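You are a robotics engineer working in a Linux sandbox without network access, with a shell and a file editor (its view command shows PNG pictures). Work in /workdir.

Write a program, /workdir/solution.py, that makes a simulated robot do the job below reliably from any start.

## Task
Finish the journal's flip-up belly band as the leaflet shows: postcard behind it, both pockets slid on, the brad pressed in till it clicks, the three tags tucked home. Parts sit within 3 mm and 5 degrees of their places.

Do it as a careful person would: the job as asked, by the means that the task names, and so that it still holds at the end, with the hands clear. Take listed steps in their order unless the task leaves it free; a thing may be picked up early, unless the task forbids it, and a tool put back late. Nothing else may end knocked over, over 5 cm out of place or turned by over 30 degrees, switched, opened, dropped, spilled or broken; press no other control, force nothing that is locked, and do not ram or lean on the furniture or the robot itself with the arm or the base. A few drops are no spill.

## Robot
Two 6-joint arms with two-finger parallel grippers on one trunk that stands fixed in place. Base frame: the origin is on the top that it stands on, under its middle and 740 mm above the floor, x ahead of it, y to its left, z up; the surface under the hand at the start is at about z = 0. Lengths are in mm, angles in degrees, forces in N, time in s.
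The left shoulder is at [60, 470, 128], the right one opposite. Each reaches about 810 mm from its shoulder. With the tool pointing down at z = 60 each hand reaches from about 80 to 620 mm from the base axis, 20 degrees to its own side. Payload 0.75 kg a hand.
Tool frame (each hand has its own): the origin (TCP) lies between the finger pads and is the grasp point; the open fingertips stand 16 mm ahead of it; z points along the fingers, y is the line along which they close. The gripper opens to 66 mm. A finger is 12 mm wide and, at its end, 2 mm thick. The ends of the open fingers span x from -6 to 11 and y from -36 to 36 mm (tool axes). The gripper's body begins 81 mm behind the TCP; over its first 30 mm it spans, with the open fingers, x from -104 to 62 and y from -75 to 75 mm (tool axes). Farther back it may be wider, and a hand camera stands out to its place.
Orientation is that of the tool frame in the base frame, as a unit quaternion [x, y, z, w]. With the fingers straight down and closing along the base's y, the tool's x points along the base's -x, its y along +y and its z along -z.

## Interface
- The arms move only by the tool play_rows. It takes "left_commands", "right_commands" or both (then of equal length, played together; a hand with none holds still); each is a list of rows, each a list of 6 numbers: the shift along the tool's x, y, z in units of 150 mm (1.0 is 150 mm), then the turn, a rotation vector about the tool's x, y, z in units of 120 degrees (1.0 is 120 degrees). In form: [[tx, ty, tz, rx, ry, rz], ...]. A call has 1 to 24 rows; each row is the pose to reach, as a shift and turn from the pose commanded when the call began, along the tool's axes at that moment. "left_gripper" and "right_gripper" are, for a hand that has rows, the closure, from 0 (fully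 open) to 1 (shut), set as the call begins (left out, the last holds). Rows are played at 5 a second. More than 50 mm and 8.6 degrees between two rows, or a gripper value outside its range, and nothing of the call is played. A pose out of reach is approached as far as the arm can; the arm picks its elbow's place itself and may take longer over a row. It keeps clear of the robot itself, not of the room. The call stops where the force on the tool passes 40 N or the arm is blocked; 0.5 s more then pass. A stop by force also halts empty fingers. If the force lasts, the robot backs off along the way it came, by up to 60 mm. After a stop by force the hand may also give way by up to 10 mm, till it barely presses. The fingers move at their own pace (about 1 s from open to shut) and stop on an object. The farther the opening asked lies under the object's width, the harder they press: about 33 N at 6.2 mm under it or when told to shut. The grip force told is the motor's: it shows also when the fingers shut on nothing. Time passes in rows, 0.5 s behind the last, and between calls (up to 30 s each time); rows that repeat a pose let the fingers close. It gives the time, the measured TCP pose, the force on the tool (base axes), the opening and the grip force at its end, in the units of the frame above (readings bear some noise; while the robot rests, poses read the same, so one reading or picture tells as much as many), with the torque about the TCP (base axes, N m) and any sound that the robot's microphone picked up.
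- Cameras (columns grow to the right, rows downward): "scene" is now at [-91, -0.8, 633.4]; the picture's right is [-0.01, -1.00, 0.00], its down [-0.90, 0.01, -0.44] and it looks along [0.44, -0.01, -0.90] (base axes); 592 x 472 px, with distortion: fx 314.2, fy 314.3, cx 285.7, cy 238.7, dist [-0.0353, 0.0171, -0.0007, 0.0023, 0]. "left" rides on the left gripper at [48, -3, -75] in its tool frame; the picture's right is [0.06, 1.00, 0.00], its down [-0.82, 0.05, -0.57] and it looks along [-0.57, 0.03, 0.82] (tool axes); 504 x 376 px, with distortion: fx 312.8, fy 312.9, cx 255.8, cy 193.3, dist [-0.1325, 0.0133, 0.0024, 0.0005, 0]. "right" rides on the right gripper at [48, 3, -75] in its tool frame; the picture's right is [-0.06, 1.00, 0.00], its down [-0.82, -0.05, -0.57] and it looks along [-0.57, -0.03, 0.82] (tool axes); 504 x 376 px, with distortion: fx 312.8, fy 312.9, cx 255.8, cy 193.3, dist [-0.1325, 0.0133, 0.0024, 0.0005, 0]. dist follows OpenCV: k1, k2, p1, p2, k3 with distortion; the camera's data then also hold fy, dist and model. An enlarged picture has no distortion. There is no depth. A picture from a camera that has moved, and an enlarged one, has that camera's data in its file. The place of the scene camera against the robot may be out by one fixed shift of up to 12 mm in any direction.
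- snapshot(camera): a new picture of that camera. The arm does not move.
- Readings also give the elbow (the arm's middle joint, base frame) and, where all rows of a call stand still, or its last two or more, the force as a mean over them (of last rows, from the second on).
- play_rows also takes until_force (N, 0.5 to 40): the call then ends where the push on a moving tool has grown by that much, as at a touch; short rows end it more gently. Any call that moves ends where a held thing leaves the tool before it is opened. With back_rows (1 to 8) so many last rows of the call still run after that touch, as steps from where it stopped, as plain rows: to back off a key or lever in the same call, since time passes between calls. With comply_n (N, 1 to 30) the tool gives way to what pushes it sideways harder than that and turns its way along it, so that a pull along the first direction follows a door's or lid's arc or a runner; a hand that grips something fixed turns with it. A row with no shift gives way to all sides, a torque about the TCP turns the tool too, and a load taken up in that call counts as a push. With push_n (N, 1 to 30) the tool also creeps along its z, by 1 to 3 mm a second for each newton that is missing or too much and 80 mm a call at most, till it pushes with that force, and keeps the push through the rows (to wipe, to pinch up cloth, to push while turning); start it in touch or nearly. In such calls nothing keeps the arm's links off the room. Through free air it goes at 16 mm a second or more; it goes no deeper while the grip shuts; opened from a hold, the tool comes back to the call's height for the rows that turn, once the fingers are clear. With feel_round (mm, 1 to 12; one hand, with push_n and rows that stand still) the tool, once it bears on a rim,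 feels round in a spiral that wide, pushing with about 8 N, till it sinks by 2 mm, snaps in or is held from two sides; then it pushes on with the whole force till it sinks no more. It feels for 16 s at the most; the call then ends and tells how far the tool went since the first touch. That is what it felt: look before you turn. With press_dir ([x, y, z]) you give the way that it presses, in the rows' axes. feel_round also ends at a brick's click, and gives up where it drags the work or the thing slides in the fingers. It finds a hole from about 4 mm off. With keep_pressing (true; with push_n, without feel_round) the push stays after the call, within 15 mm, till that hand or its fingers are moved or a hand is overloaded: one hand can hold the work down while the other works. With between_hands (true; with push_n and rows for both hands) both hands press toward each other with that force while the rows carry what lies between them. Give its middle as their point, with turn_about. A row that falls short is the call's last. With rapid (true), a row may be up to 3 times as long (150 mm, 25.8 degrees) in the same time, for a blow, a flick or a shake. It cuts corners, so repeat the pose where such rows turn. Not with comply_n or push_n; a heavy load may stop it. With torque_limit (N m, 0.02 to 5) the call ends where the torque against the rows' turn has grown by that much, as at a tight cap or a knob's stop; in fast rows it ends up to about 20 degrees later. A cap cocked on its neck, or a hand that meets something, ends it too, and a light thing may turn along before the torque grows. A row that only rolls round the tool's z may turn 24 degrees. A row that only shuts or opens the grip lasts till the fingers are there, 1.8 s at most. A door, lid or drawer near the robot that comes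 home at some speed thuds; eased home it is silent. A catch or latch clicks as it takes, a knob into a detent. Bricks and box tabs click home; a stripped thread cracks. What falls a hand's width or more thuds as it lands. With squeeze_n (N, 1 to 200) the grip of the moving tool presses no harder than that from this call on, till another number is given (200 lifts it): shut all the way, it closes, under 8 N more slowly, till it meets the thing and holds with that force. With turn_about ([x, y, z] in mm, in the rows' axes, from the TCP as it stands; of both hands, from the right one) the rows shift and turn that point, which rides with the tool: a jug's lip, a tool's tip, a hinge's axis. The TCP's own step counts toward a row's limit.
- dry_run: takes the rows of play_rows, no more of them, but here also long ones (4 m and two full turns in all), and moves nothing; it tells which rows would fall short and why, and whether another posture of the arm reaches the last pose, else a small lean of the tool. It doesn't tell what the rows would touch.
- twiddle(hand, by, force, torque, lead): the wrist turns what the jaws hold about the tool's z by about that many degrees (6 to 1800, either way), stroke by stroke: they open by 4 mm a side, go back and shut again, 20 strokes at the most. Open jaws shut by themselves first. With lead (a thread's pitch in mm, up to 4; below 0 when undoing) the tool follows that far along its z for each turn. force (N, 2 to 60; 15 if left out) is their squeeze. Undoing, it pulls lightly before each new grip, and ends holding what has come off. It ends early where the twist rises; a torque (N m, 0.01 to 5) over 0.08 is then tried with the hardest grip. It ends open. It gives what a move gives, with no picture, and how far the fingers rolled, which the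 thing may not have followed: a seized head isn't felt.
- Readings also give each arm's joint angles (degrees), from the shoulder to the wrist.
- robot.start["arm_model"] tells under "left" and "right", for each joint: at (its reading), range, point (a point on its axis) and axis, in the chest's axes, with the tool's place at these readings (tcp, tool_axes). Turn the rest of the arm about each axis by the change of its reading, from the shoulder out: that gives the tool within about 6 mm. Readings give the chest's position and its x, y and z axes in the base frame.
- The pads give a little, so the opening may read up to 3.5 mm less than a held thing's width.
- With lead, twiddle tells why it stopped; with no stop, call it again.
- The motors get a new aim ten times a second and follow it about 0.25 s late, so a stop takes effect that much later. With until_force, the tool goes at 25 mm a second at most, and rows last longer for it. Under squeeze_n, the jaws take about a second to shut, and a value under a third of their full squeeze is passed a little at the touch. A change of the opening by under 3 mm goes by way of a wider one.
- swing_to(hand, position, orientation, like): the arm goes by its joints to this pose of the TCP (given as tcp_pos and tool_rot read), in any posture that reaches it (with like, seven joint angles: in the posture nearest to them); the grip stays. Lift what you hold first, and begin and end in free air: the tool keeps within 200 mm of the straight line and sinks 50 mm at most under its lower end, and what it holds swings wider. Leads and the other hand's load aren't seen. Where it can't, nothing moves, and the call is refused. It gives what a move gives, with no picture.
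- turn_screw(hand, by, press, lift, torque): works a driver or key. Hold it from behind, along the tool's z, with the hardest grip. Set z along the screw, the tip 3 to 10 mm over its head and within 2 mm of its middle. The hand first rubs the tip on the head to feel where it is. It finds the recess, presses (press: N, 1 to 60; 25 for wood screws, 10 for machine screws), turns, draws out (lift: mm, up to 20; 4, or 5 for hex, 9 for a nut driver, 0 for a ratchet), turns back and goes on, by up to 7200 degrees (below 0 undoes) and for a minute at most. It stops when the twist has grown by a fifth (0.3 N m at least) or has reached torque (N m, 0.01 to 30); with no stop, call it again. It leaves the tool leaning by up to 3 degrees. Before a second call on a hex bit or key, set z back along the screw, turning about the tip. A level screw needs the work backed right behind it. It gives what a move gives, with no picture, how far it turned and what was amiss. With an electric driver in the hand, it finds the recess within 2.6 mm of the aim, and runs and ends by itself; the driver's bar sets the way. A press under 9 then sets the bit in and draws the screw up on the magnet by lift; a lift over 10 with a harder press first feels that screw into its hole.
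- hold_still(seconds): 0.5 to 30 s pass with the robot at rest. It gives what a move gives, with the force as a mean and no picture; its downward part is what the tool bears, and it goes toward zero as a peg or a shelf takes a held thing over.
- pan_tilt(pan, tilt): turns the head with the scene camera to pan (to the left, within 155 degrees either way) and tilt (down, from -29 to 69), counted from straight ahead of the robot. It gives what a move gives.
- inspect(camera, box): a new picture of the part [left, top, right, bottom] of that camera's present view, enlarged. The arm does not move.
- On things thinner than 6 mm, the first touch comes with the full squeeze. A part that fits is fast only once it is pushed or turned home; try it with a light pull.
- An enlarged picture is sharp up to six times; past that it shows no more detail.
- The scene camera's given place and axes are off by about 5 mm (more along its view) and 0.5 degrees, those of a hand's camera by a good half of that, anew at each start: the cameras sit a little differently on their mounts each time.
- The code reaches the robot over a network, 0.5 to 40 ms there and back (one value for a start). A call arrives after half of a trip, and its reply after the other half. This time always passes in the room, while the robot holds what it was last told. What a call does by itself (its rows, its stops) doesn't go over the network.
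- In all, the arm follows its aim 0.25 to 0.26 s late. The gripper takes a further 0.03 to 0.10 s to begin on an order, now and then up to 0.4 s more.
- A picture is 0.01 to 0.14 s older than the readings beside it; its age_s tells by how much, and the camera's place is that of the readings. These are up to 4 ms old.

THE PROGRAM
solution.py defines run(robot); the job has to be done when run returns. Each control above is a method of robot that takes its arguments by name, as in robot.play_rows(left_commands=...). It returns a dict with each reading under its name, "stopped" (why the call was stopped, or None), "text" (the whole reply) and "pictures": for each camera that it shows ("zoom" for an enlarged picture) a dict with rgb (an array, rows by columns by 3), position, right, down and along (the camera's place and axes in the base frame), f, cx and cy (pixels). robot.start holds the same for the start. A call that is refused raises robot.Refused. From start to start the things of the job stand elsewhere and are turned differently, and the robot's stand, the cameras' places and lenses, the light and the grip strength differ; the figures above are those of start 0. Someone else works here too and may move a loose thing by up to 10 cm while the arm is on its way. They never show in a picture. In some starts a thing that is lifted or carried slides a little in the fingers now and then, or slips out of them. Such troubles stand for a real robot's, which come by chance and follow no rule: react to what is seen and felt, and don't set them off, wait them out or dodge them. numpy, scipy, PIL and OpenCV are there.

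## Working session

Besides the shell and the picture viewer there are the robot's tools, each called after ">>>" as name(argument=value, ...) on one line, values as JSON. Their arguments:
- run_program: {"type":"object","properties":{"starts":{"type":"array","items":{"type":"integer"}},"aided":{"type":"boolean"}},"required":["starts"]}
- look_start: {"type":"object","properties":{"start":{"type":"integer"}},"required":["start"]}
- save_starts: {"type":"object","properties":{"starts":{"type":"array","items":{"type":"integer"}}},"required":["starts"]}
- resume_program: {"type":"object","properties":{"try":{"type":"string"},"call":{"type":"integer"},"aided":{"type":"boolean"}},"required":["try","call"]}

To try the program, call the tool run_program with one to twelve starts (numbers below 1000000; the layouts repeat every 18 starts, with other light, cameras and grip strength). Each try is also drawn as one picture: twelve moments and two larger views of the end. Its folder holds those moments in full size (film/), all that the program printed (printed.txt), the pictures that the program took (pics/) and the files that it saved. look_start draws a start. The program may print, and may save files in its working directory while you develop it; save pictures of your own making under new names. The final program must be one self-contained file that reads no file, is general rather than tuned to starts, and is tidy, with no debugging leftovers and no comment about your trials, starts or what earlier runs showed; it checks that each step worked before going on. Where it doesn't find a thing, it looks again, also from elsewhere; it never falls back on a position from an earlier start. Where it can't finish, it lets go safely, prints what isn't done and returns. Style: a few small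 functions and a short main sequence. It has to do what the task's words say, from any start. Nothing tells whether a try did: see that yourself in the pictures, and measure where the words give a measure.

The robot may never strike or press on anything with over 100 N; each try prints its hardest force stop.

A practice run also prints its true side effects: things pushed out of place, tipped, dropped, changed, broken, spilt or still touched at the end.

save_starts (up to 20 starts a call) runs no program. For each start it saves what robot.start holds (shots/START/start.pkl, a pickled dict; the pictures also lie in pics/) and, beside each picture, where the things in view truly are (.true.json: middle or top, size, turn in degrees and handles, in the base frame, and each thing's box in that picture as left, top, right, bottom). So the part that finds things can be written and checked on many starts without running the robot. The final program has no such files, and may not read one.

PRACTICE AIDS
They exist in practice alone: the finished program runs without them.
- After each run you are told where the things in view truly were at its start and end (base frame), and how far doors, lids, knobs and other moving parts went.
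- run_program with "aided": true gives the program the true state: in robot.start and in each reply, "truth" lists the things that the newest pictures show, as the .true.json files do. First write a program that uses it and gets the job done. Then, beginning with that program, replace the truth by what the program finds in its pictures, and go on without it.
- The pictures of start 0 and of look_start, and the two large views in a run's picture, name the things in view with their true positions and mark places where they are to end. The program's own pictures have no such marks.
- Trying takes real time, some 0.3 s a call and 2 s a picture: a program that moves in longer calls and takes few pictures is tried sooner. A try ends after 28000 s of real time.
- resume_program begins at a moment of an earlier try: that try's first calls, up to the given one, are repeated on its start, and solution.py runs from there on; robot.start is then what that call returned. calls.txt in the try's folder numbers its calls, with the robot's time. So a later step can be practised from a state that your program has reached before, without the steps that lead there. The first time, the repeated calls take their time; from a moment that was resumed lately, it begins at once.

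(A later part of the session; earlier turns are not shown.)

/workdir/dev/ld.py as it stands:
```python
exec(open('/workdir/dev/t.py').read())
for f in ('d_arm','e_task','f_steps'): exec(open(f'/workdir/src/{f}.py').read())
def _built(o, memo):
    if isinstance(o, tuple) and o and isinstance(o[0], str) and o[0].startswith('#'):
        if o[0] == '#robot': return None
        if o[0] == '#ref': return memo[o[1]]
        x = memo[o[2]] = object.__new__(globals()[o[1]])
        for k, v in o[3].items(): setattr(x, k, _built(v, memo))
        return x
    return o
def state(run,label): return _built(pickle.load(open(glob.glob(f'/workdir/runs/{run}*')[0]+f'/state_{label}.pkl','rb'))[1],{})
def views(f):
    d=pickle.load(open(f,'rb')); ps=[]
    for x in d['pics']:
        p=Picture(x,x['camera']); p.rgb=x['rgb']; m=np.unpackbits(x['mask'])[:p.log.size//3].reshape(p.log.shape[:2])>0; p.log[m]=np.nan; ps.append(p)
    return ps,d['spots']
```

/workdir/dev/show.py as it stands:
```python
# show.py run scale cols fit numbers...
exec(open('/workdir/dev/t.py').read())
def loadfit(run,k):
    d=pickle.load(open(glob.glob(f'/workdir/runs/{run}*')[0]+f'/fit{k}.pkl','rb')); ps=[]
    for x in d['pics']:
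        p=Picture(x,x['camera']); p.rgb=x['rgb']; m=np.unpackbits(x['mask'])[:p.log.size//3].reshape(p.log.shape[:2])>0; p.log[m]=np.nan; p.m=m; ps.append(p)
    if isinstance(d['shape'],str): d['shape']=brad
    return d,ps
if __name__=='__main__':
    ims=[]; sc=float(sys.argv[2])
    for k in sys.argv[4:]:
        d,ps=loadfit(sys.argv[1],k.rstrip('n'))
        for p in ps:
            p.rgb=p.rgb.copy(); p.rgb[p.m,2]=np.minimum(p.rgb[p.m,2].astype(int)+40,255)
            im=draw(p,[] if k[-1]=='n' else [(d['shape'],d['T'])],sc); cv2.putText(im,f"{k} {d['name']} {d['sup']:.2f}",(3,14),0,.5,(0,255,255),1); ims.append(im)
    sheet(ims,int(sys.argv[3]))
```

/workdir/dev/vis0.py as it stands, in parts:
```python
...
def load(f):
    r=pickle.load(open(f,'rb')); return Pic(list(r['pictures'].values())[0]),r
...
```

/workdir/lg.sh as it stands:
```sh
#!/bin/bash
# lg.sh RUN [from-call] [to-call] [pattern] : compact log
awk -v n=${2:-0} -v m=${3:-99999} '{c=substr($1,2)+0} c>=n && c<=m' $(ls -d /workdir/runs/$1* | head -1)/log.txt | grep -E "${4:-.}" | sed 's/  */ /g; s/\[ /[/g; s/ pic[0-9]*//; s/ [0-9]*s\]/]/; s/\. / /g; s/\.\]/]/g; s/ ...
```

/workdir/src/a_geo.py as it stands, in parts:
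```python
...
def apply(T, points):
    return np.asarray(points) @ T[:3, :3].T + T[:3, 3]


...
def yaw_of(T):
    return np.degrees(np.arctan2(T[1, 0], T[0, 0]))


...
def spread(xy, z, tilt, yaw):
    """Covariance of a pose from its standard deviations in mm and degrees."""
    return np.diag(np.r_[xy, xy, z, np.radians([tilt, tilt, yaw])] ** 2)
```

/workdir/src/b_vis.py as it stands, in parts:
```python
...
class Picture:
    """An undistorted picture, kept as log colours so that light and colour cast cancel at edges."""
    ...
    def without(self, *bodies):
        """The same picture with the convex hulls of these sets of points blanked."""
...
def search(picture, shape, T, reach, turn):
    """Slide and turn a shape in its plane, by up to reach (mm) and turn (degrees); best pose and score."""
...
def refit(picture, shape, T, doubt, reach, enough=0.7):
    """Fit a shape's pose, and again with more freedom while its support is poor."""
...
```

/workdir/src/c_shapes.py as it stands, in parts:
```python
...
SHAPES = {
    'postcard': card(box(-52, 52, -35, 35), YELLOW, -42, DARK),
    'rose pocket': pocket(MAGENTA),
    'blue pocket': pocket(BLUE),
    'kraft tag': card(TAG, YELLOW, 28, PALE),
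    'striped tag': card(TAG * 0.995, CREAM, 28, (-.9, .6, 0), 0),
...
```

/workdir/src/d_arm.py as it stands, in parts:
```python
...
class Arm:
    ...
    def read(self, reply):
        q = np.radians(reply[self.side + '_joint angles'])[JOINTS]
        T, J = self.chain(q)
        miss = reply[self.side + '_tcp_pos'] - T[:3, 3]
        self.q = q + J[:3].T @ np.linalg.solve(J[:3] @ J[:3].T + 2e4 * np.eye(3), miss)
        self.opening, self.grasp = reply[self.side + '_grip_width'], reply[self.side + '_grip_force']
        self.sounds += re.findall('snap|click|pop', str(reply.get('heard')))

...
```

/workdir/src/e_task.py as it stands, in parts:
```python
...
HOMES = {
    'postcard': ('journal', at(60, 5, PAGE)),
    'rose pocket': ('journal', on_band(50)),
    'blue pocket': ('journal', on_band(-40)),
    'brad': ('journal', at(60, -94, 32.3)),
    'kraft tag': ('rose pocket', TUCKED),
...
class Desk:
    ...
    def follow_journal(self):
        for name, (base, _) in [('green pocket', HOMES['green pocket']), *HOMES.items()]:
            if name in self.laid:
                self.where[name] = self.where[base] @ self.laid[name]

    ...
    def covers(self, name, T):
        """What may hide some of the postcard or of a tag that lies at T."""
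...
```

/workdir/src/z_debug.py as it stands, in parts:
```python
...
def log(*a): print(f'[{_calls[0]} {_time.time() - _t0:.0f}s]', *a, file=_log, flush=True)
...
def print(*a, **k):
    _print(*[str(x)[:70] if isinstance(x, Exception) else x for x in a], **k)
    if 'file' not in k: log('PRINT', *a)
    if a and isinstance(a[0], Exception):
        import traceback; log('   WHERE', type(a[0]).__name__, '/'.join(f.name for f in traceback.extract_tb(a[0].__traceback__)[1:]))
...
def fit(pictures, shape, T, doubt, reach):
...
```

>>> run_program(starts=[138,130,132,134,133,136,137,142,143,126,131,135], aided=true)

```text
start 138: the program ran to its end; ended at 675 s after 672 calls; force stops 0; side effects: none; picture: runs/052_start138/film.png
truly, at the start (base frame, mm): open journal middle [284.0, 76.0, 14.0], turned -93.0 degrees; fern postcard middle [232.0, -145.0, 20.0], turned -94.0 degrees; rose pocket middle [395.0, -127.0, 20.0], turned -94.0 degrees; blue pocket middle [316.0, -121.0, 20.0], turned -94.0 degrees; kraft button tag middle [401.0, -233.0, 20.0], turned -94.0 degrees; striped button tag middle [344.0, -229.0, 20.0], turned -94.0 degrees; dotted button tag middle [286.0, -224.0, 20.0], turned -94.0 degrees; brass brad middle [213.0, -244.0, 20.0], turned -94.0 degrees; belly band middle [397.0, 10.0, 132.0], turned to 97.0 degrees (shut 0.0, open 150.0); ephemera board middle [311.0, -181.0, 10.0], turned -94.0 degrees; belly band leaflet middle [537.0, 212.0, 133.0], turned -85.0 degrees
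truly, at the end (base frame, mm): open journal middle [288.0, 82.0, 14.0], turned -93.0 degrees; fern postcard middle [289.0, 22.0, 27.0], turned -93.0 degrees; rose pocket middle [335.0, 19.0, 29.0], turned -93.0 degrees; blue pocket middle [244.0, 25.0, 29.0], turned -93.0 degrees; kraft button tag middle [334.0, 4.0, 35.0], turned -92.0 degrees; striped button tag middle [243.0, 10.0, 35.0], turned -94.0 degrees; dotted button tag middle [233.0, 171.0, 27.0], turned -96.0 degrees; brass brad middle [190.0, 28.0, 29.0], turned -97.0 degrees; pink toddler t-shirt middle [338.0, 556.0, 23.0]; ephemera board middle [311.0, -181.0, 10.0], turned -94.0 degrees; belly band leaflet middle [537.0, 212.0, 133.0], turned -85.0 degrees; folded toddler t-shirt middle [69.0, 760.0, 36.0], turned -89.0 degrees
truly, parts that move: belly band turns from 0 (shut) to 150 (open) degrees: 97 at the start, -0 to 97 on the way, -0 at the end
The belly band is finished.
END fern -0.1,-0.9,0,0; rose 0.5,0.2,0,0; blue -0.8,-1.0,0,0; brass -0.9,-1.0,0,0; kraft 1.5,0.0,0,1; striped 0.3,-1.2,0,-1; dotted -0.7,0.4,0,-3 calls 671

start 130: the program ran to its end; ended at 675 s after 641 calls; force stops 0; side effects: none; picture: runs/052_start130/film.png
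truly, at the start (base frame, mm): open journal middle [248.0, 86.0, 14.0], turned -93.0 degrees; fern postcard middle [175.0, -188.0, 20.0], turned -85.0 degrees; rose pocket middle [334.0, -145.0, 20.0], turned -85.0 degrees; blue pocket middle [254.0, -152.0, 20.0], turned -85.0 degrees; kraft button tag middle [357.0, -248.0, 20.0], turned -85.0 degrees; striped button tag middle [299.0, -253.0, 20.0], turned -85.0 degrees; dotted button tag middle [241.0, -258.0, 20.0], turned -85.0 degrees; brass brad middle [173.0, -289.0, 20.0], turned -85.0 degrees; belly band middle [361.0, 20.0, 132.0], turned to 97.0 degrees (shut 0.0, open 150.0); belly band leaflet middle [501.0, 211.0, 133.0], turned -93.0 degrees; ephemera board middle [259.0, -211.0, 10.0], turned -85.0 degrees
truly, at the end (base frame, mm): open journal middle [249.0, 87.0, 14.0], turned -93.0 degrees; fern postcard middle [251.0, 27.0, 27.0], turned -93.0 degrees; rose pocket middle [296.0, 24.0, 29.0], turned -93.0 degrees; blue pocket middle [210.0, 29.0, 29.0], turned -93.0 degrees; kraft button tag middle [294.0, 10.0, 35.0], turned -93.0 degrees; striped button tag middle [209.0, 14.0, 35.0], turned -94.0 degrees; dotted button tag middle [194.0, 175.0, 27.0], turned -93.0 degrees; brass brad middle [151.0, 32.0, 29.0], turned -88.0 degrees; pink toddler t-shirt middle [288.0, 556.0, 23.0]; ephemera board middle [259.0, -211.0, 10.0], turned -85.0 degrees; belly band leaflet middle [501.0, 211.0, 133.0], turned -93.0 degrees
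truly, parts that move: belly band turns from 0 (shut) to 150 (open) degrees: 97 at the start, -0 to 97 on the way, -0 at the end
The belly band is finished.
END fern -0.2,0.1,0,0; rose 0.5,0.2,0,0; blue -0.0,4.1,0,0 BAD; brass 0.1,-1.0,0,0; kraft 0.5,-1.0,0,0; striped 1.0,3.9,0,-1 BAD; dotted 0.3,0.5,0,0 calls 640

start 132: the program ran to its end; ended at 720 s after 678 calls; force stops 0; side effects: none; picture: runs/052_start132/film.png
truly, at the start (base frame, mm): open journal middle [245.0, 72.0, 14.0], turned -99.0 degrees; fern postcard middle [168.0, -175.0, 20.0], turned -90.0 degrees; rose pocket middle [330.0, -145.0, 20.0], turned -90.0 degrees; blue pocket middle [250.0, -145.0, 20.0], turned -90.0 degrees; kraft button tag middle [344.0, -250.0, 20.0], turned -90.0 degrees; striped button tag middle [286.0, -250.0, 20.0], turned -90.0 degrees; dotted button tag middle [228.0, -250.0, 20.0], turned -90.0 degrees; brass brad middle [157.0, -275.0, 20.0], turned -90.0 degrees; belly band middle [350.0, -6.0, 132.0], turned to 97.0 degrees (shut 0.0, open 150.0); belly band leaflet middle [498.0, 220.0, 133.0], turned -91.0 degrees; ephemera board middle [250.0, -205.0, 10.0], turned -90.0 degrees
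truly, at the end (base frame, mm): open journal middle [256.0, 66.0, 14.0], turned -99.0 degrees; fern postcard middle [252.0, 5.0, 27.0], turned -99.0 degrees; rose pocket middle [297.0, 0.0, 29.0], turned -99.0 degrees; blue pocket middle [206.0, 14.0, 29.0], turned -98.0 degrees; kraft button tag middle [294.0, -14.0, 35.0], turned -98.0 degrees; striped button tag middle [204.0, 0.0, 35.0], turned -99.0 degrees; dotted button tag middle [210.0, 159.0, 27.0], turned -99.0 degrees; brass brad middle [154.0, 21.0, 29.0], turned -98.0 degrees; pink toddler t-shirt middle [288.0, 555.0, 23.0]; ephemera board middle [250.0, -206.0, 10.0], turned -90.0 degrees; belly band leaflet middle [498.0, 220.0, 133.0], turned -91.0 degrees
truly, parts that move: belly band turns from 0 (shut) to 150 (open) degrees: 97 at the start, -0 to 97.9 on the way, -0 at the end
The belly band is finished.
END fern 0.9,0.6,0,0; rose -1.2,0.8,0,0; blue -0.8,-1.2,0,1; brass 0.4,0.3,0,0; kraft -0.9,0.0,0,1; striped -0.7,-1.0,0,0; dotted 0.6,0.0,0,0 calls 677

start 134: the program ran to its end; ended at 684 s after 650 calls; force stops 0; side effects: none; picture: runs/052_start134/film.png
truly, at the start (base frame, mm): open journal middle [247.0, 94.0, 14.0], turned -61.0 degrees; fern postcard middle [181.0, -182.0, 20.0], turned -88.0 degrees; rose pocket middle [341.0, -146.0, 20.0], turned -88.0 degrees; blue pocket middle [262.0, -149.0, 20.0], turned -88.0 degrees; kraft button tag middle [359.0, -250.0, 20.0], turned -88.0 degrees; striped button tag middle [301.0, -253.0, 20.0], turned -88.0 degrees; dotted button tag middle [243.0, -255.0, 20.0], turned -88.0 degrees; brass brad middle [173.0, -282.0, 20.0], turned -88.0 degrees; belly band middle [378.0, 98.0, 132.0],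 turned to 97.0 degrees (shut 0.0, open 150.0); ephemera board middle [264.0, -209.0, 10.0], turned -88.0 degrees; belly band leaflet middle [525.0, 260.0, 133.0], turned -90.0 degrees
truly, at the end (base frame, mm): open journal middle [247.0, 96.0, 14.0], turned -61.0 degrees; fern postcard middle [281.0, 45.0, 27.0], turned -61.0 degrees; rose pocket middle [318.0, 65.0, 29.0], turned -61.0 degrees; blue pocket middle [240.0, 23.0, 29.0], turned -60.0 degrees; kraft button tag middle [324.0, 52.0, 35.0], turned -59.0 degrees; striped button tag middle [245.0, 11.0, 35.0], turned -60.0 degrees; dotted button tag middle [153.0, 143.0, 27.0], turned -61.0 degrees; brass brad middle [193.0, -2.0, 29.0], turned -60.0 degrees; pink toddler t-shirt middle [288.0, 556.0, 23.0]; ephemera board middle [264.0, -209.0, 10.0], turned -88.0 degrees; belly band leaflet middle [525.0, 260.0, 133.0], turned -90.0 degrees; belly band middle [275.0, 43.0, 28.0], turned to -0.0 degrees (shut 0.0, open 150.0)
truly, parts that move: belly band turns from 0 (shut) to 150 (open) degrees: 97 at the start, -0 to 97.1 on the way, -0 at the end
The belly band is finished.
END fern 1.1,0.0,0,0; rose 1.5,-2.9,0,0 BAD; blue 0.5,-1.5,0,1; brass -0.5,-0.7,0,0; kraft 1.8,-4.0,0,2 BAD; striped -0.6,-3.0,0,1 BAD; dotted -1.4,0.6,0,0 calls 649

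start 133: the program ran to its end; ended at 1288 s after 1270 calls; force stops 0; side effects: none; picture: runs/052_start133/film.png
truly, at the start (base frame, mm): open journal middle [223.0, 71.0, 14.0], turned -95.0 degrees; fern postcard middle [168.0, -175.0, 20.0], turned -90.0 degrees; rose pocket middle [330.0, -145.0, 20.0], turned -90.0 degrees; blue pocket middle [250.0, -145.0, 20.0], turned -90.0 degrees; kraft button tag middle [344.0, -250.0, 20.0], turned -90.0 degrees; striped button tag middle [286.0, -250.0, 20.0], turned -90.0 degrees; dotted button tag middle [228.0, -250.0, 20.0], turned -90.0 degrees; brass brad middle [142.0, -238.0, 19.0], turned 175.0 degrees; belly band middle [335.0, 1.0, 132.0], turned to 97.0 degrees (shut 0.0, open 150.0); ephemera board middle [250.0, -205.0, 10.0], turned -90.0 degrees; belly band leaflet middle [504.0, 215.0, 133.0], turned -90.0 degrees
truly, at the end (base frame, mm): open journal middle [258.0, 67.0, 14.0], turned -95.0 degrees; fern postcard middle [257.0, 7.0, 27.0], turned -95.0 degrees; rose pocket middle [297.0, 4.0, 29.0], turned -95.0 degrees; blue pocket middle [213.0, 11.0, 29.0], turned -95.0 degrees; kraft button tag middle [296.0, -12.0, 35.0], turned -94.0 degrees; striped button tag middle [286.0, -250.0, 20.0], turned -90.0 degrees; dotted button tag middle [228.0, -250.0, 20.0], turned -90.0 degrees; brass brad middle [159.0, 16.0, 29.0], turned -145.0 degrees; pink toddler t-shirt middle [288.0, 556.0, 23.0]; ephemera board middle [250.0, -205.0, 10.0], turned -90.0 degrees; belly band leaflet middle [504.0, 215.0, 133.0], turned -90.0 degrees
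truly, parts that move: belly band turns from 0 (shut) to 150 (open) degrees: 97 at the start, -0 to 98.2 on the way, -0 at the end
the kraft tag does not stay in its place
the kraft tag does not stay in its place
the kraft tag does not stay in its place
the kraft tag does not stay in its place
the kraft tag does not stay in its place
the kraft tag does not stay in its place
Not done: kraft tag, striped tag, dotted tag
END fern -0.1,-0.8,0,0; rose -0.6,-5.7,0,0 BAD; blue -0.3,0.1,0,0; brass -0.6,-0.2,0,0; kraft 1.4,-5.3,0,1 BAD; striped -; dotted - calls 1269

start 136: the program ran to its end; ended at 697 s after 648 calls; force stops 0; side effects: none; picture: runs/052_start136/film.png
truly, at the start (base frame, mm): open journal middle [217.0, 77.0, 14.0], turned -98.0 degrees; fern postcard middle [168.0, -175.0, 20.0], turned -90.0 degrees; rose pocket middle [330.0, -145.0, 20.0], turned -90.0 degrees; blue pocket middle [250.0, -145.0, 20.0], turned -90.0 degrees; kraft button tag middle [344.0, -250.0, 20.0], turned -90.0 degrees; striped button tag middle [286.0, -250.0, 20.0], turned -90.0 degrees; dotted button tag middle [228.0, -250.0, 20.0], turned -90.0 degrees; brass brad middle [182.0, -258.0, 19.0], turned 65.0 degrees; belly band middle [324.0, 1.0, 132.0], turned to 97.0 degrees (shut 0.0, open 150.0); ephemera board middle [250.0, -205.0, 10.0], turned -90.0 degrees; belly band leaflet middle [501.0, 240.0, 133.0], turned -82.0 degrees
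truly, at the end (base frame, mm): open journal middle [261.0, 67.0, 14.0], turned -98.0 degrees; fern postcard middle [257.0, 8.0, 27.0], turned -98.0 degrees; rose pocket middle [301.0, 0.0, 29.0], turned -98.0 degrees; blue pocket middle [212.0, 14.0, 29.0], turned -98.0 degrees; kraft button tag middle [298.0, -13.0, 35.0], turned -98.0 degrees; striped button tag middle [210.0, 1.0, 35.0], turned -98.0 degrees; dotted button tag middle [213.0, 161.0, 27.0], turned -98.0 degrees; brass brad middle [159.0, 22.0, 29.0], turned 57.0 degrees; pink toddler t-shirt middle [288.0, 555.0, 23.0]; ephemera board middle [250.0, -205.0, 10.0], turned -90.0 degrees; belly band leaflet middle [501.0, 240.0, 133.0], turned -82.0 degrees
truly, parts that move: belly band turns from 0 (shut) to 150 (open) degrees: 97 at the start, -0 to 99.4 on the way, -0 at the end
The belly band is finished.
END fern -1.0,-0.7,0,0; rose 0.8,-1.1,0,0; blue -0.7,-1.1,0,0; brass -1.2,-0.7,0,0; kraft 0.1,-2.2,0,0; striped -1.5,-1.3,0,0; dotted -1.1,-0.6,0,0 calls 647

start 137: the program ran to its end; ended at 663 s after 647 calls; force stops 0; side effects: none; picture: runs/052_start137/film.png
truly, at the start (base frame, mm): open journal middle [234.0, 56.0, 14.0], turned -85.0 degrees; fern postcard middle [181.0, -174.0, 20.0], turned -92.0 degrees; rose pocket middle [344.0, -149.0, 20.0], turned -92.0 degrees; blue pocket middle [264.0, -146.0, 20.0], turned -92.0 degrees; kraft button tag middle [355.0, -255.0, 20.0], turned -92.0 degrees; striped button tag middle [297.0, -253.0, 20.0], turned -92.0 degrees; dotted button tag middle [239.0, -251.0, 20.0], turned -92.0 degrees; brass brad middle [167.0, -273.0, 20.0], turned -92.0 degrees; belly band middle [355.0, 6.0, 132.0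], turned to 97.0 degrees (shut 0.0, open 150.0); ephemera board middle [262.0, -206.0, 10.0], turned -92.0 degrees; belly band leaflet middle [519.0, 227.0, 133.0], turned -92.0 degrees
truly, at the end (base frame, mm): open journal middle [249.0, 56.0, 14.0], turned -85.0 degrees; fern postcard middle [259.0, -2.0, 27.0], turned -85.0 degrees; rose pocket middle [303.0, 0.0, 29.0], turned -84.0 degrees; blue pocket middle [214.0, -8.0, 29.0], turned -85.0 degrees; kraft button tag middle [306.0, -15.0, 35.0], turned -83.0 degrees; striped button tag middle [215.0, -23.0, 35.0], turned -86.0 degrees; dotted button tag middle [182.0, 136.0, 27.0], turned -85.0 degrees; brass brad middle [160.0, -12.0, 29.0], turned -86.0 degrees; pink toddler t-shirt middle [288.0, 555.0, 23.0]; ephemera board middle [262.0, -207.0, 10.0], turned -92.0 degrees; belly band leaflet middle [519.0, 227.0, 133.0], turned -92.0 degrees
truly, parts that move: belly band turns from 0 (shut) to 150 (open) degrees: 97 at the start, -0 to 97.6 on the way, -0 at the end
The belly band is finished.
END fern -1.3,-0.1,0,0; rose 0.5,-1.1,0,1; blue 0.7,-0.4,0,0; brass -0.0,-0.6,0,0; kraft 1.7,0.6,0,2; striped 1.7,-0.8,0,-1; dotted -0.2,0.2,0,0 calls 646

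start 142: the program ran to its end; ended at 923 s after 838 calls; force stops 0; side effects: none; picture: runs/052_start142/film.png
truly, at the start (base frame, mm): open journal middle [225.0, 76.0, 14.0], turned -106.0 degrees; fern postcard middle [178.0, -186.0, 20.0], turned -87.0 degrees; rose pocket middle [338.0, -147.0, 20.0], turned -87.0 degrees; blue pocket middle [258.0, -151.0, 20.0], turned -87.0 degrees; kraft button tag middle [358.0, -251.0, 20.0], turned -87.0 degrees; striped button tag middle [300.0, -254.0, 20.0], turned -87.0 degrees; dotted button tag middle [244.0, -256.0, 20.0], turned -84.0 degrees; brass brad middle [220.0, -297.0, 19.0], turned -138.0 degrees; belly band middle [322.0, -13.0, 132.0], turned to 97.0 degrees (shut 0.0, open 150.0); belly band leaflet middle [514.0, 260.0, 133.0], turned -87.0 degrees; ephemera board middle [262.0, -211.0, 10.0], turned -87.0 degrees
truly, at the end (base frame, mm): open journal middle [262.0, 64.0, 14.0], turned -106.0 degrees; fern postcard middle [249.0, 5.0, 27.0], turned -106.0 degrees; rose pocket middle [292.0, -8.0, 29.0], turned -106.0 degrees; blue pocket middle [205.0, 17.0, 29.0], turned -106.0 degrees; kraft button tag middle [287.0, -22.0, 35.0], turned -106.0 degrees; striped button tag middle [201.0, 3.0, 35.0], turned -106.0 degrees; dotted button tag middle [229.0, 163.0, 27.0], turned -106.0 degrees; brass brad middle [155.0, 32.0, 29.0], turned 179.0 degrees; pink toddler t-shirt middle [288.0, 555.0, 23.0]; ephemera board middle [262.0, -211.0, 10.0], turned -87.0 degrees; belly band leaflet middle [514.0, 260.0, 133.0], turned -87.0 degrees
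truly, parts that move: belly band turns from 0 (shut) to 150 (open) degrees: 97 at the start, -0 to 100.3 on the way, -0 at the end
the brad is not where it was
The belly band is finished.
END fern 0.3,-1.2,0,0; rose 0.9,-1.3,0,0; blue 0.9,-1.8,0,0; brass 0.3,-0.0,0,0; kraft 1.8,-2.3,0,0; striped 1.5,-1.8,0,0; dotted -0.8,1.0,0,0 calls 837

start 143: the program ran to its end; ended at 671 s after 656 calls; force stops 0; side effects: none; picture: runs/052_start143/film.png
truly, at the start (base frame, mm): open journal middle [273.0, 76.0, 14.0], turned -84.0 degrees; fern postcard middle [222.0, -164.0, 20.0], turned -91.0 degrees; rose pocket middle [384.0, -137.0, 20.0], turned -91.0 degrees; blue pocket middle [304.0, -136.0, 20.0], turned -91.0 degrees; kraft button tag middle [397.0, -242.0, 20.0], turned -91.0 degrees; striped button tag middle [339.0, -241.0, 20.0], turned -91.0 degrees; dotted button tag middle [281.0, -240.0, 20.0], turned -91.0 degrees; brass brad middle [209.0, -264.0, 20.0], turned -91.0 degrees; belly band middle [395.0, 28.0, 132.0], turned to 97.0 degrees (shut 0.0, open 150.0); ephemera board middle [303.0, -196.0, 10.0], turned -91.0 degrees; belly band leaflet middle [574.0, 213.0, 133.0], turned -90.0 degrees
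truly, at the end (base frame, mm): open journal middle [274.0, 77.0, 14.0], turned -84.0 degrees; fern postcard middle [285.0, 17.0, 27.0], turned -84.0 degrees; rose pocket middle [329.0, 23.0, 29.0], turned -84.0 degrees; blue pocket middle [241.0, 12.0, 29.0], turned -84.0 degrees; kraft button tag middle [331.0, 8.0, 35.0], turned -83.0 degrees; striped button tag middle [242.0, -1.0, 35.0], turned -85.0 degrees; dotted button tag middle [205.0, 156.0, 27.0], turned -85.0 degrees; brass brad middle [187.0, 7.0, 29.0], turned -85.0 degrees; pink toddler t-shirt middle [338.0, 556.0, 23.0]; ephemera board middle [303.0, -196.0, 10.0], turned -91.0 degrees
truly, parts that move: belly band turns from 0 (shut) to 150 (open) degrees: 97 at the start, -0 to 97.1 on the way, -0 at the end
The belly band is finished.
END fern 0.8,-0.3,0,0; rose -0.5,-0.9,0,0; blue 1.2,0.4,0,0; brass 0.5,0.2,0,0; kraft 0.6,-0.5,0,1; striped 0.2,0.0,0,-1; dotted -0.5,-0.4,0,-1 calls 655

start 126: the program ran to its end; ended at 651 s after 628 calls; force stops 0; side effects: none; picture: runs/052_start126/film.png
truly, at the start (base frame, mm): open journal middle [281.0, 88.0, 14.0], turned -102.0 degrees; fern postcard middle [219.0, -160.0, 20.0], turned -95.0 degrees; rose pocket middle [383.0, -143.0, 20.0], turned -95.0 degrees; blue pocket middle [303.0, -136.0, 20.0], turned -95.0 degrees; kraft button tag middle [388.0, -249.0, 20.0], turned -95.0 degrees; striped button tag middle [330.0, -244.0, 20.0], turned -95.0 degrees; dotted button tag middle [273.0, -239.0, 20.0], turned -95.0 degrees; brass brad middle [200.0, -258.0, 20.0], turned -95.0 degrees; belly band middle [382.0, 5.0, 132.0], turned to 97.0 degrees (shut 0.0, open 150.0); belly band leaflet middle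 [571.0, 194.0, 133.0], turned -93.0 degrees; ephemera board middle [298.0, -196.0, 10.0], turned -95.0 degrees
truly, at the end (base frame, mm): open journal middle [281.0, 86.0, 14.0], turned -102.0 degrees; fern postcard middle [275.0, 25.0, 27.0], turned -101.0 degrees; rose pocket middle [318.0, 17.0, 29.0], turned -102.0 degrees; blue pocket middle [229.0, 35.0, 29.0], turned -102.0 degrees; kraft button tag middle [315.0, 3.0, 35.0], turned -101.0 degrees; striped button tag middle [227.0, 22.0, 35.0], turned -102.0 degrees; dotted button tag middle [240.0, 182.0, 27.0], turned -104.0 degrees; brass brad middle [177.0, 46.0, 29.0], turned -104.0 degrees; pink toddler t-shirt middle [338.0, 556.0, 23.0]; ephemera board middle [297.0, -197.0, 10.0], turned -95.0 degrees
truly, parts that move: belly band turns from 0 (shut) to 150 (open) degrees: 97 at the start, -0 to 97 on the way, -0 at the end
The belly band is finished.
END fern 0.9,1.8,0,1; rose -0.2,0.5,0,0; blue 0.7,-0.3,0,0; brass 0.7,0.6,0,0; kraft 0.1,0.5,0,1; striped -0.2,0.5,0,0; dotted -0.1,-0.1,0,-2 calls 627

start 131: the program ran to its end; ended at 667 s after 645 calls; force stops 0; side effects: none; picture: runs/052_start131/film.png
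truly, at the start (base frame, mm): open journal middle [219.0, 80.0, 14.0], turned -98.0 degrees; fern postcard middle [175.0, -182.0, 20.0], turned -88.0 degrees; rose pocket middle [336.0, -146.0, 20.0], turned -88.0 degrees; blue pocket middle [256.0, -149.0, 20.0], turned -88.0 degrees; kraft button tag middle [353.0, -251.0, 20.0], turned -88.0 degrees; striped button tag middle [295.0, -253.0, 20.0], turned -88.0 degrees; dotted button tag middle [237.0, -255.0, 20.0], turned -88.0 degrees; brass brad middle [167.0, -282.0, 20.0], turned -88.0 degrees; belly band middle [326.0, 5.0, 132.0], turned to 97.0 degrees (shut 0.0, open 150.0); ephemera board middle [258.0, -209.0, 10.0], turned -88.0 degrees; belly band leaflet middle [502.0, 242.0, 133.0], turned -88.0 degrees
truly, at the end (base frame, mm): open journal middle [254.0, 50.0, 14.0], turned -96.0 degrees; fern postcard middle [254.0, -11.0, 27.0], turned -96.0 degrees; rose pocket middle [297.0, -14.0, 29.0], turned -96.0 degrees; blue pocket middle [208.0, -5.0, 29.0], turned -96.0 degrees; kraft button tag middle [296.0, -29.0, 35.0], turned -96.0 degrees; striped button tag middle [207.0, -18.0, 35.0], turned -97.0 degrees; dotted button tag middle [204.0, 141.0, 27.0], turned -96.0 degrees; brass brad middle [154.0, 0.0, 29.0], turned -94.0 degrees; pink toddler t-shirt middle [288.0, 556.0, 23.0]; ephemera board middle [258.0, -209.0, 10.0], turned -88.0 degrees; belly band leaflet middle [502.0, 242.0, 133.0], turned -88.0 degrees
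truly, parts that move: belly band turns from 0 (shut) to 150 (open) degrees: 97 at the start, -0 to 98.5 on the way, -0 at the end
the dotted tag drags the green pocket along
The belly band is finished.
END fern 0.7,1.4,0,0; rose -0.8,-0.5,0,0; blue -0.5,0.0,0,0; brass 0.2,-0.2,0,0; kraft 0.2,0.0,0,0; striped -1.5,0.4,0,-1; dotted 0.0,0.8,0,0 calls 644

start 135: the program ran to its end; ended at 1086 s after 1095 calls; force stops 0; side effects: none; picture: runs/052_start135/film.png
truly, at the start (base frame, mm): open journal middle [237.0, 58.0, 14.0], turned -97.0 degrees; fern postcard middle [168.0, -175.0, 20.0], turned -90.0 degrees; rose pocket middle [330.0, -145.0, 20.0], turned -90.0 degrees; blue pocket middle [250.0, -145.0, 20.0], turned -90.0 degrees; kraft button tag middle [344.0, -250.0, 20.0], turned -90.0 degrees; striped button tag middle [286.0, -250.0, 20.0], turned -90.0 degrees; dotted button tag middle [228.0, -250.0, 20.0], turned -90.0 degrees; brass brad middle [139.0, -260.0, 20.0], turned 69.0 degrees; belly band middle [345.0, -16.0, 132.0], turned to 97.0 degrees (shut 0.0, open 150.0); ephemera board middle [250.0, -205.0, 10.0], turned -90.0 degrees; belly band leaflet middle [519.0, 190.0, 133.0], turned -86.0 degrees
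truly, at the end (base frame, mm): open journal middle [298.0, -9.0, 14.0], turned -90.0 degrees; fern postcard middle [303.0, -66.0, 27.0], turned -90.0 degrees; rose pocket middle [346.0, -68.0, 29.0], turned -90.0 degrees; blue pocket middle [259.0, -69.0, 29.0], turned -90.0 degrees; kraft button tag middle [346.0, -83.0, 35.0], turned -89.0 degrees; striped button tag middle [259.0, -82.0, 35.0], turned -90.0 degrees; dotted button tag middle [239.0, 77.0, 27.0], turned -91.0 degrees; brass brad middle [204.0, -69.0, 29.0], turned 113.0 degrees; pink toddler t-shirt middle [288.0, 555.0, 23.0]; ephemera board middle [255.0, -236.0, 10.0], turned -90.0 degrees; belly band leaflet middle [519.0, 190.0, 133.0], turned -86.0 degrees; belly band middle [297.0, -69.0, 28.0], turned to -0.0 degrees (shut 0.0, open 150.0)
truly, parts that move: belly band turns from 0 (shut) to 150 (open) degrees: 97 at the start, -0 to 98.9 on the way, -0 at the end
the journal has been moved
the right hand has met something
the green pocket is not where it was
the left arm was stopped (stopped in row 2 (left hand): the held thing
the green pocket is not where it was
the green pocket is not where it was
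the green pocket is not where it was
the dotted tag does not stay in its place
Not done: dotted tag
END fern -3.0,0.0,0,-0 BAD; rose -1.0,-2.0,0,-0; blue -0.0,1.0,0,-0; brass -0.0,-0.0,0,0; kraft 0.0,-2.0,0,1; striped -1.0,1.0,0,-0; dotted -0.7,1.0,0,-1 calls 1094
```

```bash
cd /workdir; ./lg.sh 052_start130 200 9999 'LOOK|STARTED|CHECK|true blue|observe (journal|blue)|rel striped' | sed 's/ d \[.*//' | tail -75
```

```text
[237] true blue pocket [204.0, 31.0, 35.0] -94.0 2 [29.0, 41.0]
[238] fit88 observe journal sup 0.88 at [249 81.5 -0.7 -93 0 -0.2]
[242] true blue pocket [204.0, 30.0, 30.0] -94.0 0 [25.0, 35.0]
[243] fit90 observe journal sup 0.79 at [249.3 81.5 -0.6 -93 -0 -0.3]
[249] true blue pocket [204.0, 30.0, 29.0] -94.0 0 [24.0, 34.0]
[249] fit91 observe journal sup 0.94 at [249.2 81.3 0.3 -93 0.6 -0.4]
[250] fit92 observe blue pocket sup 0.70 at [205.5 23.5 24.3 -92.9 0.6 -0.4]
[250] LOOK blue pocket [-0.3 -0.7 -0.2 0.1 -0 0 ]
[251] CHECKPOINT blue
[256] fit94 observe journal sup 0.98 at [251.5 80.9 -0.1 -93 0 0.3]
[257] LOOK postcard [0 0.6 -0.7 0 -0.5 0.2]
[259] CHECKPOINT postcard2
[263] fit97 observe journal sup 0.91 at [250 80.5 -0.5 -93 -0 -0.3]
[264] LOOK rose pocket [-0.9 -0.2 0.5 0 0.8 -0.1]
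[265] CHECKPOINT rose2
[308] fit107 observe journal sup 0.83 at [249.8 81.7 -0.1 -93.1 -0 -0 ]
[314] fit109 observe journal sup 0.80 at [249.8 81.5 -0.1 -93 -0 -0 ]
[330] CHECKPOINT brad
[331] true blue pocket [204.0, 29.0, 29.0] -93.0 0 [24.0, 34.0]
[336] fit112 observe journal sup 0.91 at [249.5 79.7 -0.2 -92.8 -0.1 -0.4]
[399] fit129 observe journal sup 0.91 at [249.3 79.5 -0.1 -92.9 -0.5 -0.4]
[401] LOOK kraft tag [-0.3 -0.8 -0.1 0.2 -1.4 1.5]
[402] CHECKPOINT kraft
[408] fit134 observe journal sup 0.94 at [248.8 80.5 -0.2 -92.7 0.2 -0.3]
[409] fit135 observe blue pocket sup 0.79 at [205.2 22.6 24.1 -92.8 -0 -0.2]
[432] fit144 observe blue pocket sup 0.76 at [204.8 22.9 24.2 -92.2 0 -0.3]
[432] rel striped tag [51.9 0.6 16.2 -1.1 -3.9 0.8] start_tag
[437] fit146 observe blue pocket sup 0.93 at [205.2 22.7 24.3 -92.8 0 -0.3]
[437] rel striped tag [49.6 0.1 8.1 0.8 1.1 -0 ] start_tag
[450] true blue pocket [204.0, 30.0, 29.0] -93.0 0 [24.0, 34.0]
[451] fit152 observe blue pocket sup 0.90 at [205.2 23.4 24.3 -92.9 -0 -0.3]
[451] rel striped tag [37.3 0.2 -0.6 -0.2 -1.9 -0.4] start_tag
[453] fit154 observe blue pocket sup 0.90 at [205.2 23.4 24.2 -92.9 0 -0.4]
[453] rel striped tag [37.2 0.2 -0.7 -0.2 -1.6 -0.5] slide_home
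[455] true blue pocket [204.0, 30.0, 30.0] -93.0 1 [25.0, 35.0]
[456] fit156 observe blue pocket sup 0.79 at [205.3 23.7 24.6 -92.7 0.2 -0 ]
[456] rel striped tag [17.1 0.2 1.3 -0.2 0.7 1 ] slide_home
[461] true blue pocket [203.0, 30.0, 29.0] -93.0 0 [24.0, 34.0]
[462] fit158 observe blue pocket sup 0.81 at [205 23.3 24 -92.9 -0.1 -0.3]
[462] rel striped tag [-0.3 0.4 -0.1 1.8 0.4 1.9] slide_home
[472] true blue pocket [205.0, 30.0, 29.0] -94.0 0 [24.0, 34.0]
[472] fit159 observe journal sup 0.93 at [249.1 80.3 -0.5 -92.9 0.1 -0.4]
[473] fit160 observe blue pocket sup 0.70 at [206.6 22.8 24.1 -93.3 -0.2 -0.3]
[474] LOOK striped tag [-0.8 -0.1 -0.9 -0.1 -1 1.9]
[475] CHECKPOINT striped
[515] fit169 observe journal sup 0.84 at [251.7 78.6 2.3 -93 -1.3 0.6]
[574] fit185 observe journal sup 0.88 at [250.8 80.2 0.7 -92.9 -0.9 0.1]
[576] LOOK dotted tag [-1.1 -0.1 1.3 1.3 -1.6 0.3]
[577] CHECKPOINT dotted
[582] fit189 observe journal sup 0.89 at [251.7 79.8 -0 -92.6 0 0.1]
[583] LOOK postcard [-0.9 0.3 -0.4 -0.1 -0.7 0.3]
[585] CHECKPOINT postcard22
[589] fit192 observe journal sup 0.91 at [249.4 79.4 -0.3 -92.9 -0.3 -0.4]
[591] LOOK kraft tag [-0.2 -0.8 -0.3 0.2 -2 1.9]
[592] CHECKPOINT kraft2
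[596] fit196 observe journal sup 0.81 at [254.4 80.3 0.7 -92.8 2.9 -0.2]
[597] fit197 observe blue pocket sup 0.43 at [211.6 23.4 21.7 -93.2 2.6 -0.1]
[597] fit198 observe blue pocket sup 0.70 at [206.8 22.8 23.8 -93.2 0.1 -0.1]
[597] fit199 observe blue pocket sup 0.71 at [206.7 22.7 23.9 -93.2 -0.1 -0.1]
[599] LOOK striped tag [-0.9 0 -0.9 -0.3 -1.3 2.4]
[615] fit203 observe blue pocket sup 0.78 at [206.8 23.1 24 -93.2 -0.1 -0.2]
[615] rel striped tag [-0.4 0.9 -3.9 0.5 -3.7 3.3] slide_home
[621] true blue pocket [208.0, 29.0, 30.0] -94.0 0 [25.0, 36.0]
[622] fit205 observe blue pocket sup 0.55 at [206.8 22.2 25.1 -93.4 0.4 -0.3]
[622] fit206 observe blue pocket sup 0.79 at [210 22 25.2 -93.3 0.4 -0.3]
[622] fit207 observe blue pocket sup 0.80 at [210 22 25.2 -93.3 0.4 -0.3]
[622] rel striped tag [0.2 1.2 -1.5 0.8 -2.9 3.3] slide_home
[635] true blue pocket [210.0, 29.0, 29.0] -93.0 0 [24.0, 34.0]
[635] fit208 observe journal sup 0.81 at [255.7 80.5 0.8 -92.8 3.5 -0.3]
[636] fit209 observe blue pocket sup 0.44 at [208.2 23 23.6 -92.7 0.4 -0.3]
[636] fit210 observe blue pocket sup 0.69 at [211.7 22.7 24 -92.9 -0 -0.1]
[636] fit211 observe blue pocket sup 0.69 at [211.7 22.7 24 -92.9 -0.1 -0.1]
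[637] LOOK striped tag [0.7 0.3 -0.8 -0.2 -1.3 1.7]
[638] CHECKPOINT striped2
[640] CHECKPOINT brad2
```

```bash
cd /workdir; python dev/show.py 052_start130 1.0 2 196 159 192 185;  ./lg.sh 052_start134 0 9999 'LOOK|CHECK|observe journal|look_for journal' | sed 's/ d \[.*//' | sed -n '/CHECKPOINT brad$/,$p' | head -60
```

```text
[352] CHECKPOINT brad
[354] fit140 look_for journal sup 0.92 at [244.7 95.1 0 -61.7 0 -0 ]
[358] fit142 observe journal sup 0.90 at [243.7 93.8 -0.5 -61.8 -1.5 -0.2]
[440] fit171 observe journal sup 0.88 at [242.3 92.9 -0.5 -61.7 -2.3 -0.3]
[442] LOOK kraft tag [-0.3 0.6 -2.3 0.3 -0.8 1 ]
[443] CHECKPOINT kraft
[445] fit178 look_for journal sup 0.91 at [244.7 95.1 0.1 -61.7 0 -0 ]
[449] fit180 observe journal sup 0.88 at [244 94.4 -0.4 -61.7 -0.4 0.1]
[513] fit197 observe journal sup 0.88 at [244.4 94.5 -0.3 -61.7 -0.3 -0.1]
[515] LOOK striped tag [-0.8 -0.9 -0.7 -0.4 -1.8 1.8]
[516] CHECKPOINT striped
[518] fit200 look_for journal sup 0.90 at [244.8 95.1 0 -61.7 0 -0 ]
[555] fit207 observe journal sup 0.95 at [245.8 96.5 -0.5 -61.4 -0.4 0.2]
[622] fit223 observe journal sup 0.87 at [245.5 95.7 0.2 -61.6 -1 0.2]
[624] LOOK dotted tag [0.8 -0.3 1.1 1 -2.7 -0.2]
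[625] CHECKPOINT dotted
[627] fit226 look_for journal sup 0.84 at [244.8 95.1 0 -61.7 0 -0 ]
[630] fit227 observe journal sup 0.89 at [245.3 95.6 0 -61.5 0.2 -0.2]
[631] LOOK postcard [-0.5 0.4 -0.1 -0.2 -1.4 0.1]
[633] CHECKPOINT postcard22
[635] fit229 look_for journal sup 0.85 at [244.8 95.1 0.1 -61.7 0 -0 ]
[637] fit230 observe journal sup 0.88 at [243.7 93.8 -0.5 -61.7 -1.2 -0.2]
[639] LOOK kraft tag [-0 0.3 -1.4 0.2 -1.5 1 ]
[640] CHECKPOINT kraft2
[642] fit237 look_for journal sup 0.85 at [244.8 95.1 0 -61.7 0 -0 ]
[644] fit238 observe journal sup 0.89 at [244.2 94.5 -0.5 -61.7 -0.3 -0.1]
[646] LOOK striped tag [-0.7 -0.9 -1.2 -0.5 -2.8 2.5]
[647] CHECKPOINT striped2
[649] fit241 look_for journal sup 0.85 at [244.7 95.1 0.1 -61.7 0 -0 ]
[649] CHECKPOINT brad2
```

View /workdir/pics/a.png

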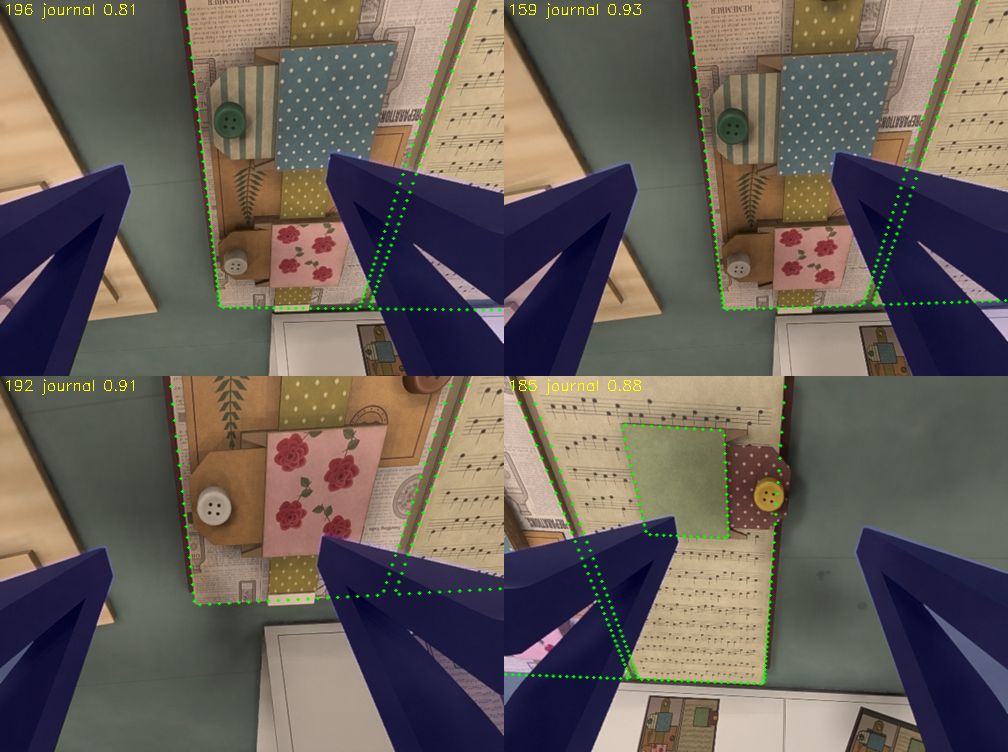

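```bash
cd /workdir/dev; cat > sg.py <<'E'
from ld import *
import re,sys
tiles=[];E={}
for d in sorted(glob.glob('/workdir/runs/05[02]*')):
    L=open(d+'/log.txt').read()
    if 'finished' not in L and '133' not in d and '135' not in d: continue
    k=re.findall(r'fit(\d+) pic\d+ look_for journal',L)[-1]; F=pickle.load(open(f'{d}/fit{k}.pkl','rb'))
    p=Picture(F['pics'][0],F['pics'][0]['camera']); J=F['T']
    desk=object.__new__(Desk); desk.where={'journal':J}; desk.laid={n:HOMES[n][1] for n in HOMES}; desk.folded=True; desk.follow_journal()
    end=dict(x.split()[:2] for x in re.search(r'END (.*) calls',L)[1].split('; ')); out=[]
    for n in ('rose pocket','blue pocket','kraft tag','striped tag','dotted tag','postcard'):
        t=end['fern' if n=='postcard' else n.split()[0]]
        if ',' not in t: continue
        T0=desk.where[n]; T,s=refit(p.without(*desk.covers(n,T0)),SHAPES[n],T0,spread(3,0.05,0.05,2),5,0.6); desk.where[n]=T
        e=apply(inv(J),T[:3,3])-apply(inv(J),T0[:3,3]); 
        home=HOMES[n][1] if HOMES[n][0]=='journal' else HOMES[HOMES[n][0]][1]@HOMES[n][1]
        e=(inv(J)@T-home)[:2,3]; y=yaw_of(inv(J@home)@T); tr=np.array(t.split(','),float)
        E.setdefault(n,[]).append([*(e-tr[:2]),y-tr[3],s])
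        out.append(f"{n[:4]} {e[0]-tr[0]:.1f},{e[1]-tr[1]:.1f},{y-tr[3]:.0f} s{s:.2f}")
        desk.laid[n]=inv(desk.where[HOMES[n][0]])@T; desk.follow_journal()
    print(d[-8:],f'{p.f:.0f}',' | '.join(out))
for n,e in E.items(): print(n,np.mean(e,0).round(2),np.std(e,0).round(2))
cv2.imwrite('/workdir/pics/a.png',cv2.resize(F['pics'][0]['rgb'][...,::-1],None,fx=1.6,fy=1.6))
E
python sg.py
```

```text
start110 1050 rose -0.6,-0.3,-0 s0.52 | blue -0.8,0.6,0 s0.58 | kraf -0.9,-0.2,1 s0.82 | stri -0.7,-0.1,1 s0.88 | dott -0.3,-0.2,-1 s0.81 | post -0.9,0.3,1 s0.97
start111 1219 rose 0.4,0.6,-0 s0.57 | blue -0.9,0.8,-0 s0.63 | kraf 0.1,-0.3,0 s0.66 | stri -0.9,-0.1,-0 s0.77 | dott -0.1,1.1,-1 s0.80 | post 0.0,0.3,-0 s1.00
start121 1090 rose 1.3,-0.4,0 s0.47 | blue -0.6,-0.7,0 s0.52 | kraf 0.5,-1.3,0 s0.67 | stri -0.6,-1.1,0 s0.74 | dott -0.5,0.3,-2 s0.82 | post 0.3,-0.2,-0 s0.90
start122 1099 rose 0.7,-0.6,-1 s0.49 | blue 0.2,-0.2,-0 s0.55 | kraf 0.3,-1.1,0 s0.73 | stri -0.3,-1.3,-0 s0.86 | dott -0.1,0.2,-1 s0.84 | post 0.4,-0.3,0 s0.95
start123 1120 rose -0.1,-0.3,-0 s0.63 | blue -0.9,-0.1,-0 s0.66 | kraf -0.2,0.6,-0 s0.70 | stri -0.7,0.3,-1 s0.78 | dott -1.1,1.2,-1 s0.77 | post -0.6,0.6,-0 s1.00
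start126 1149 rose -0.0,-0.5,0 s0.57 | blue -0.9,-0.5,0 s0.62 | kraf -0.0,-1.3,1 s0.75 | stri -0.4,-0.8,-0 s0.86 | dott -0.9,0.8,-1 s0.79 | post -0.9,-0.4,-1 s0.97
start130 1195 rose -0.3,0.1,-0 s0.52 | blue -0.5,0.4,0 s0.57 | kraf -0.5,0.6,0 s0.66 | stri -1.1,0.7,1 s0.78 | dott -0.1,0.1,-0 s0.79 | post -0.1,1.3,0 s0.93
start131 1166 rose 0.1,-0.3,0 s0.50 | blue -0.6,-0.3,0 s0.61 | kraf -0.5,-0.8,-0 s0.66 | stri -0.7,-0.7,2 s0.86 | dott -0.3,-0.3,-1 s0.77 | post -0.7,0.4,1 s0.98
start132 1114 rose 0.6,-0.7,-0 s0.48 | blue -0.3,-0.2,-1 s0.61 | kraf -0.3,-0.7,-1 s0.75 | stri -0.8,-0.4,-0 s0.81 | dott -0.6,0.5,-1 s0.79 | post -0.6,0.2,0 s0.80
start133 1161 rose 0.2,4.5,0 s0.44 | blue 0.1,5.6,0 s0.66 | kraf -0.4,3.2,1 s0.82 | post 0.4,4.3,0 s0.60
start134 957 rose -1.1,0.6,1 s0.62 | blue -0.7,0.7,0 s0.68 | kraf -0.4,1.0,1 s0.59 | stri -0.8,1.2,0 s0.90 | dott -0.1,0.2,-1 s0.75 | post -0.7,1.1,-0 s0.99
start135 1266 rose 0.2,-0.0,0 s0.57 | blue -0.4,-0.0,0 s0.65 | kraf 0.4,-0.4,-0 s0.73 | stri 0.1,-1.1,1 s0.85 | dott 1.6,0.6,1 s0.26 | post 0.2,-0.3,0 s1.00
start136 1115 rose -0.2,0.1,0 s0.56 | blue 0.0,0.4,1 s0.60 | kraf 0.0,0.4,1 s0.82 | stri -0.1,0.4,1 s0.86 | dott 1.2,-0.0,-1 s0.79 | post 0.1,1.2,0 s0.97
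start137 1162 rose -0.2,0.2,0 s0.59 | blue -0.4,-0.2,0 s0.57 | kraf 0.0,-0.6,0 s0.69 | stri -0.9,0.1,-0 s0.84 | dott -0.4,0.7,-1 s0.80 | post 0.3,0.4,0 s1.00
start138 1258 rose 0.3,0.1,0 s0.50 | blue 0.3,0.8,0 s0.59 | kraf -0.6,0.1,-0 s0.70 | stri 0.3,0.7,1 s0.81 | dott 0.4,0.1,-0 s0.84 | post -0.1,1.5,1 s0.84
start142 1055 rose -0.1,0.1,0 s0.47 | blue -0.4,0.6,0 s0.56 | kraf -1.3,-0.2,-0 s0.66 | stri -0.3,0.2,-0 s0.82 | dott 0.4,-0.1,-1 s0.86 | post -0.7,1.3,0 s0.98
start143 1181 rose -0.0,0.3,0 s0.47 | blue -0.8,-0.3,-0 s0.60 | kraf -1.0,-0.2,-1 s0.70 | stri -0.5,-0.6,0 s0.76 | dott -0.7,0.7,-1 s0.75 | post -0.9,0.8,0 s0.93
rose pocket [0.06 0.2  0.05 0.53] [0.51 1.14 0.27 0.06]
blue pocket [-0.45  0.43  0.12  0.6 ] [0.39 1.36 0.31 0.04]
kraft tag [-0.28 -0.07  0.11  0.71] [0.48 1.04 0.45 0.06]
striped tag [-0.51 -0.17  0.26  0.83] [0.37 0.71 0.63 0.05]
dotted tag [-0.09  0.36 -0.81  0.76] [0.68 0.44 0.56 0.13]
postcard [-0.26  0.74  0.21  0.93] [0.48 1.08 0.34 0.1 ]
```

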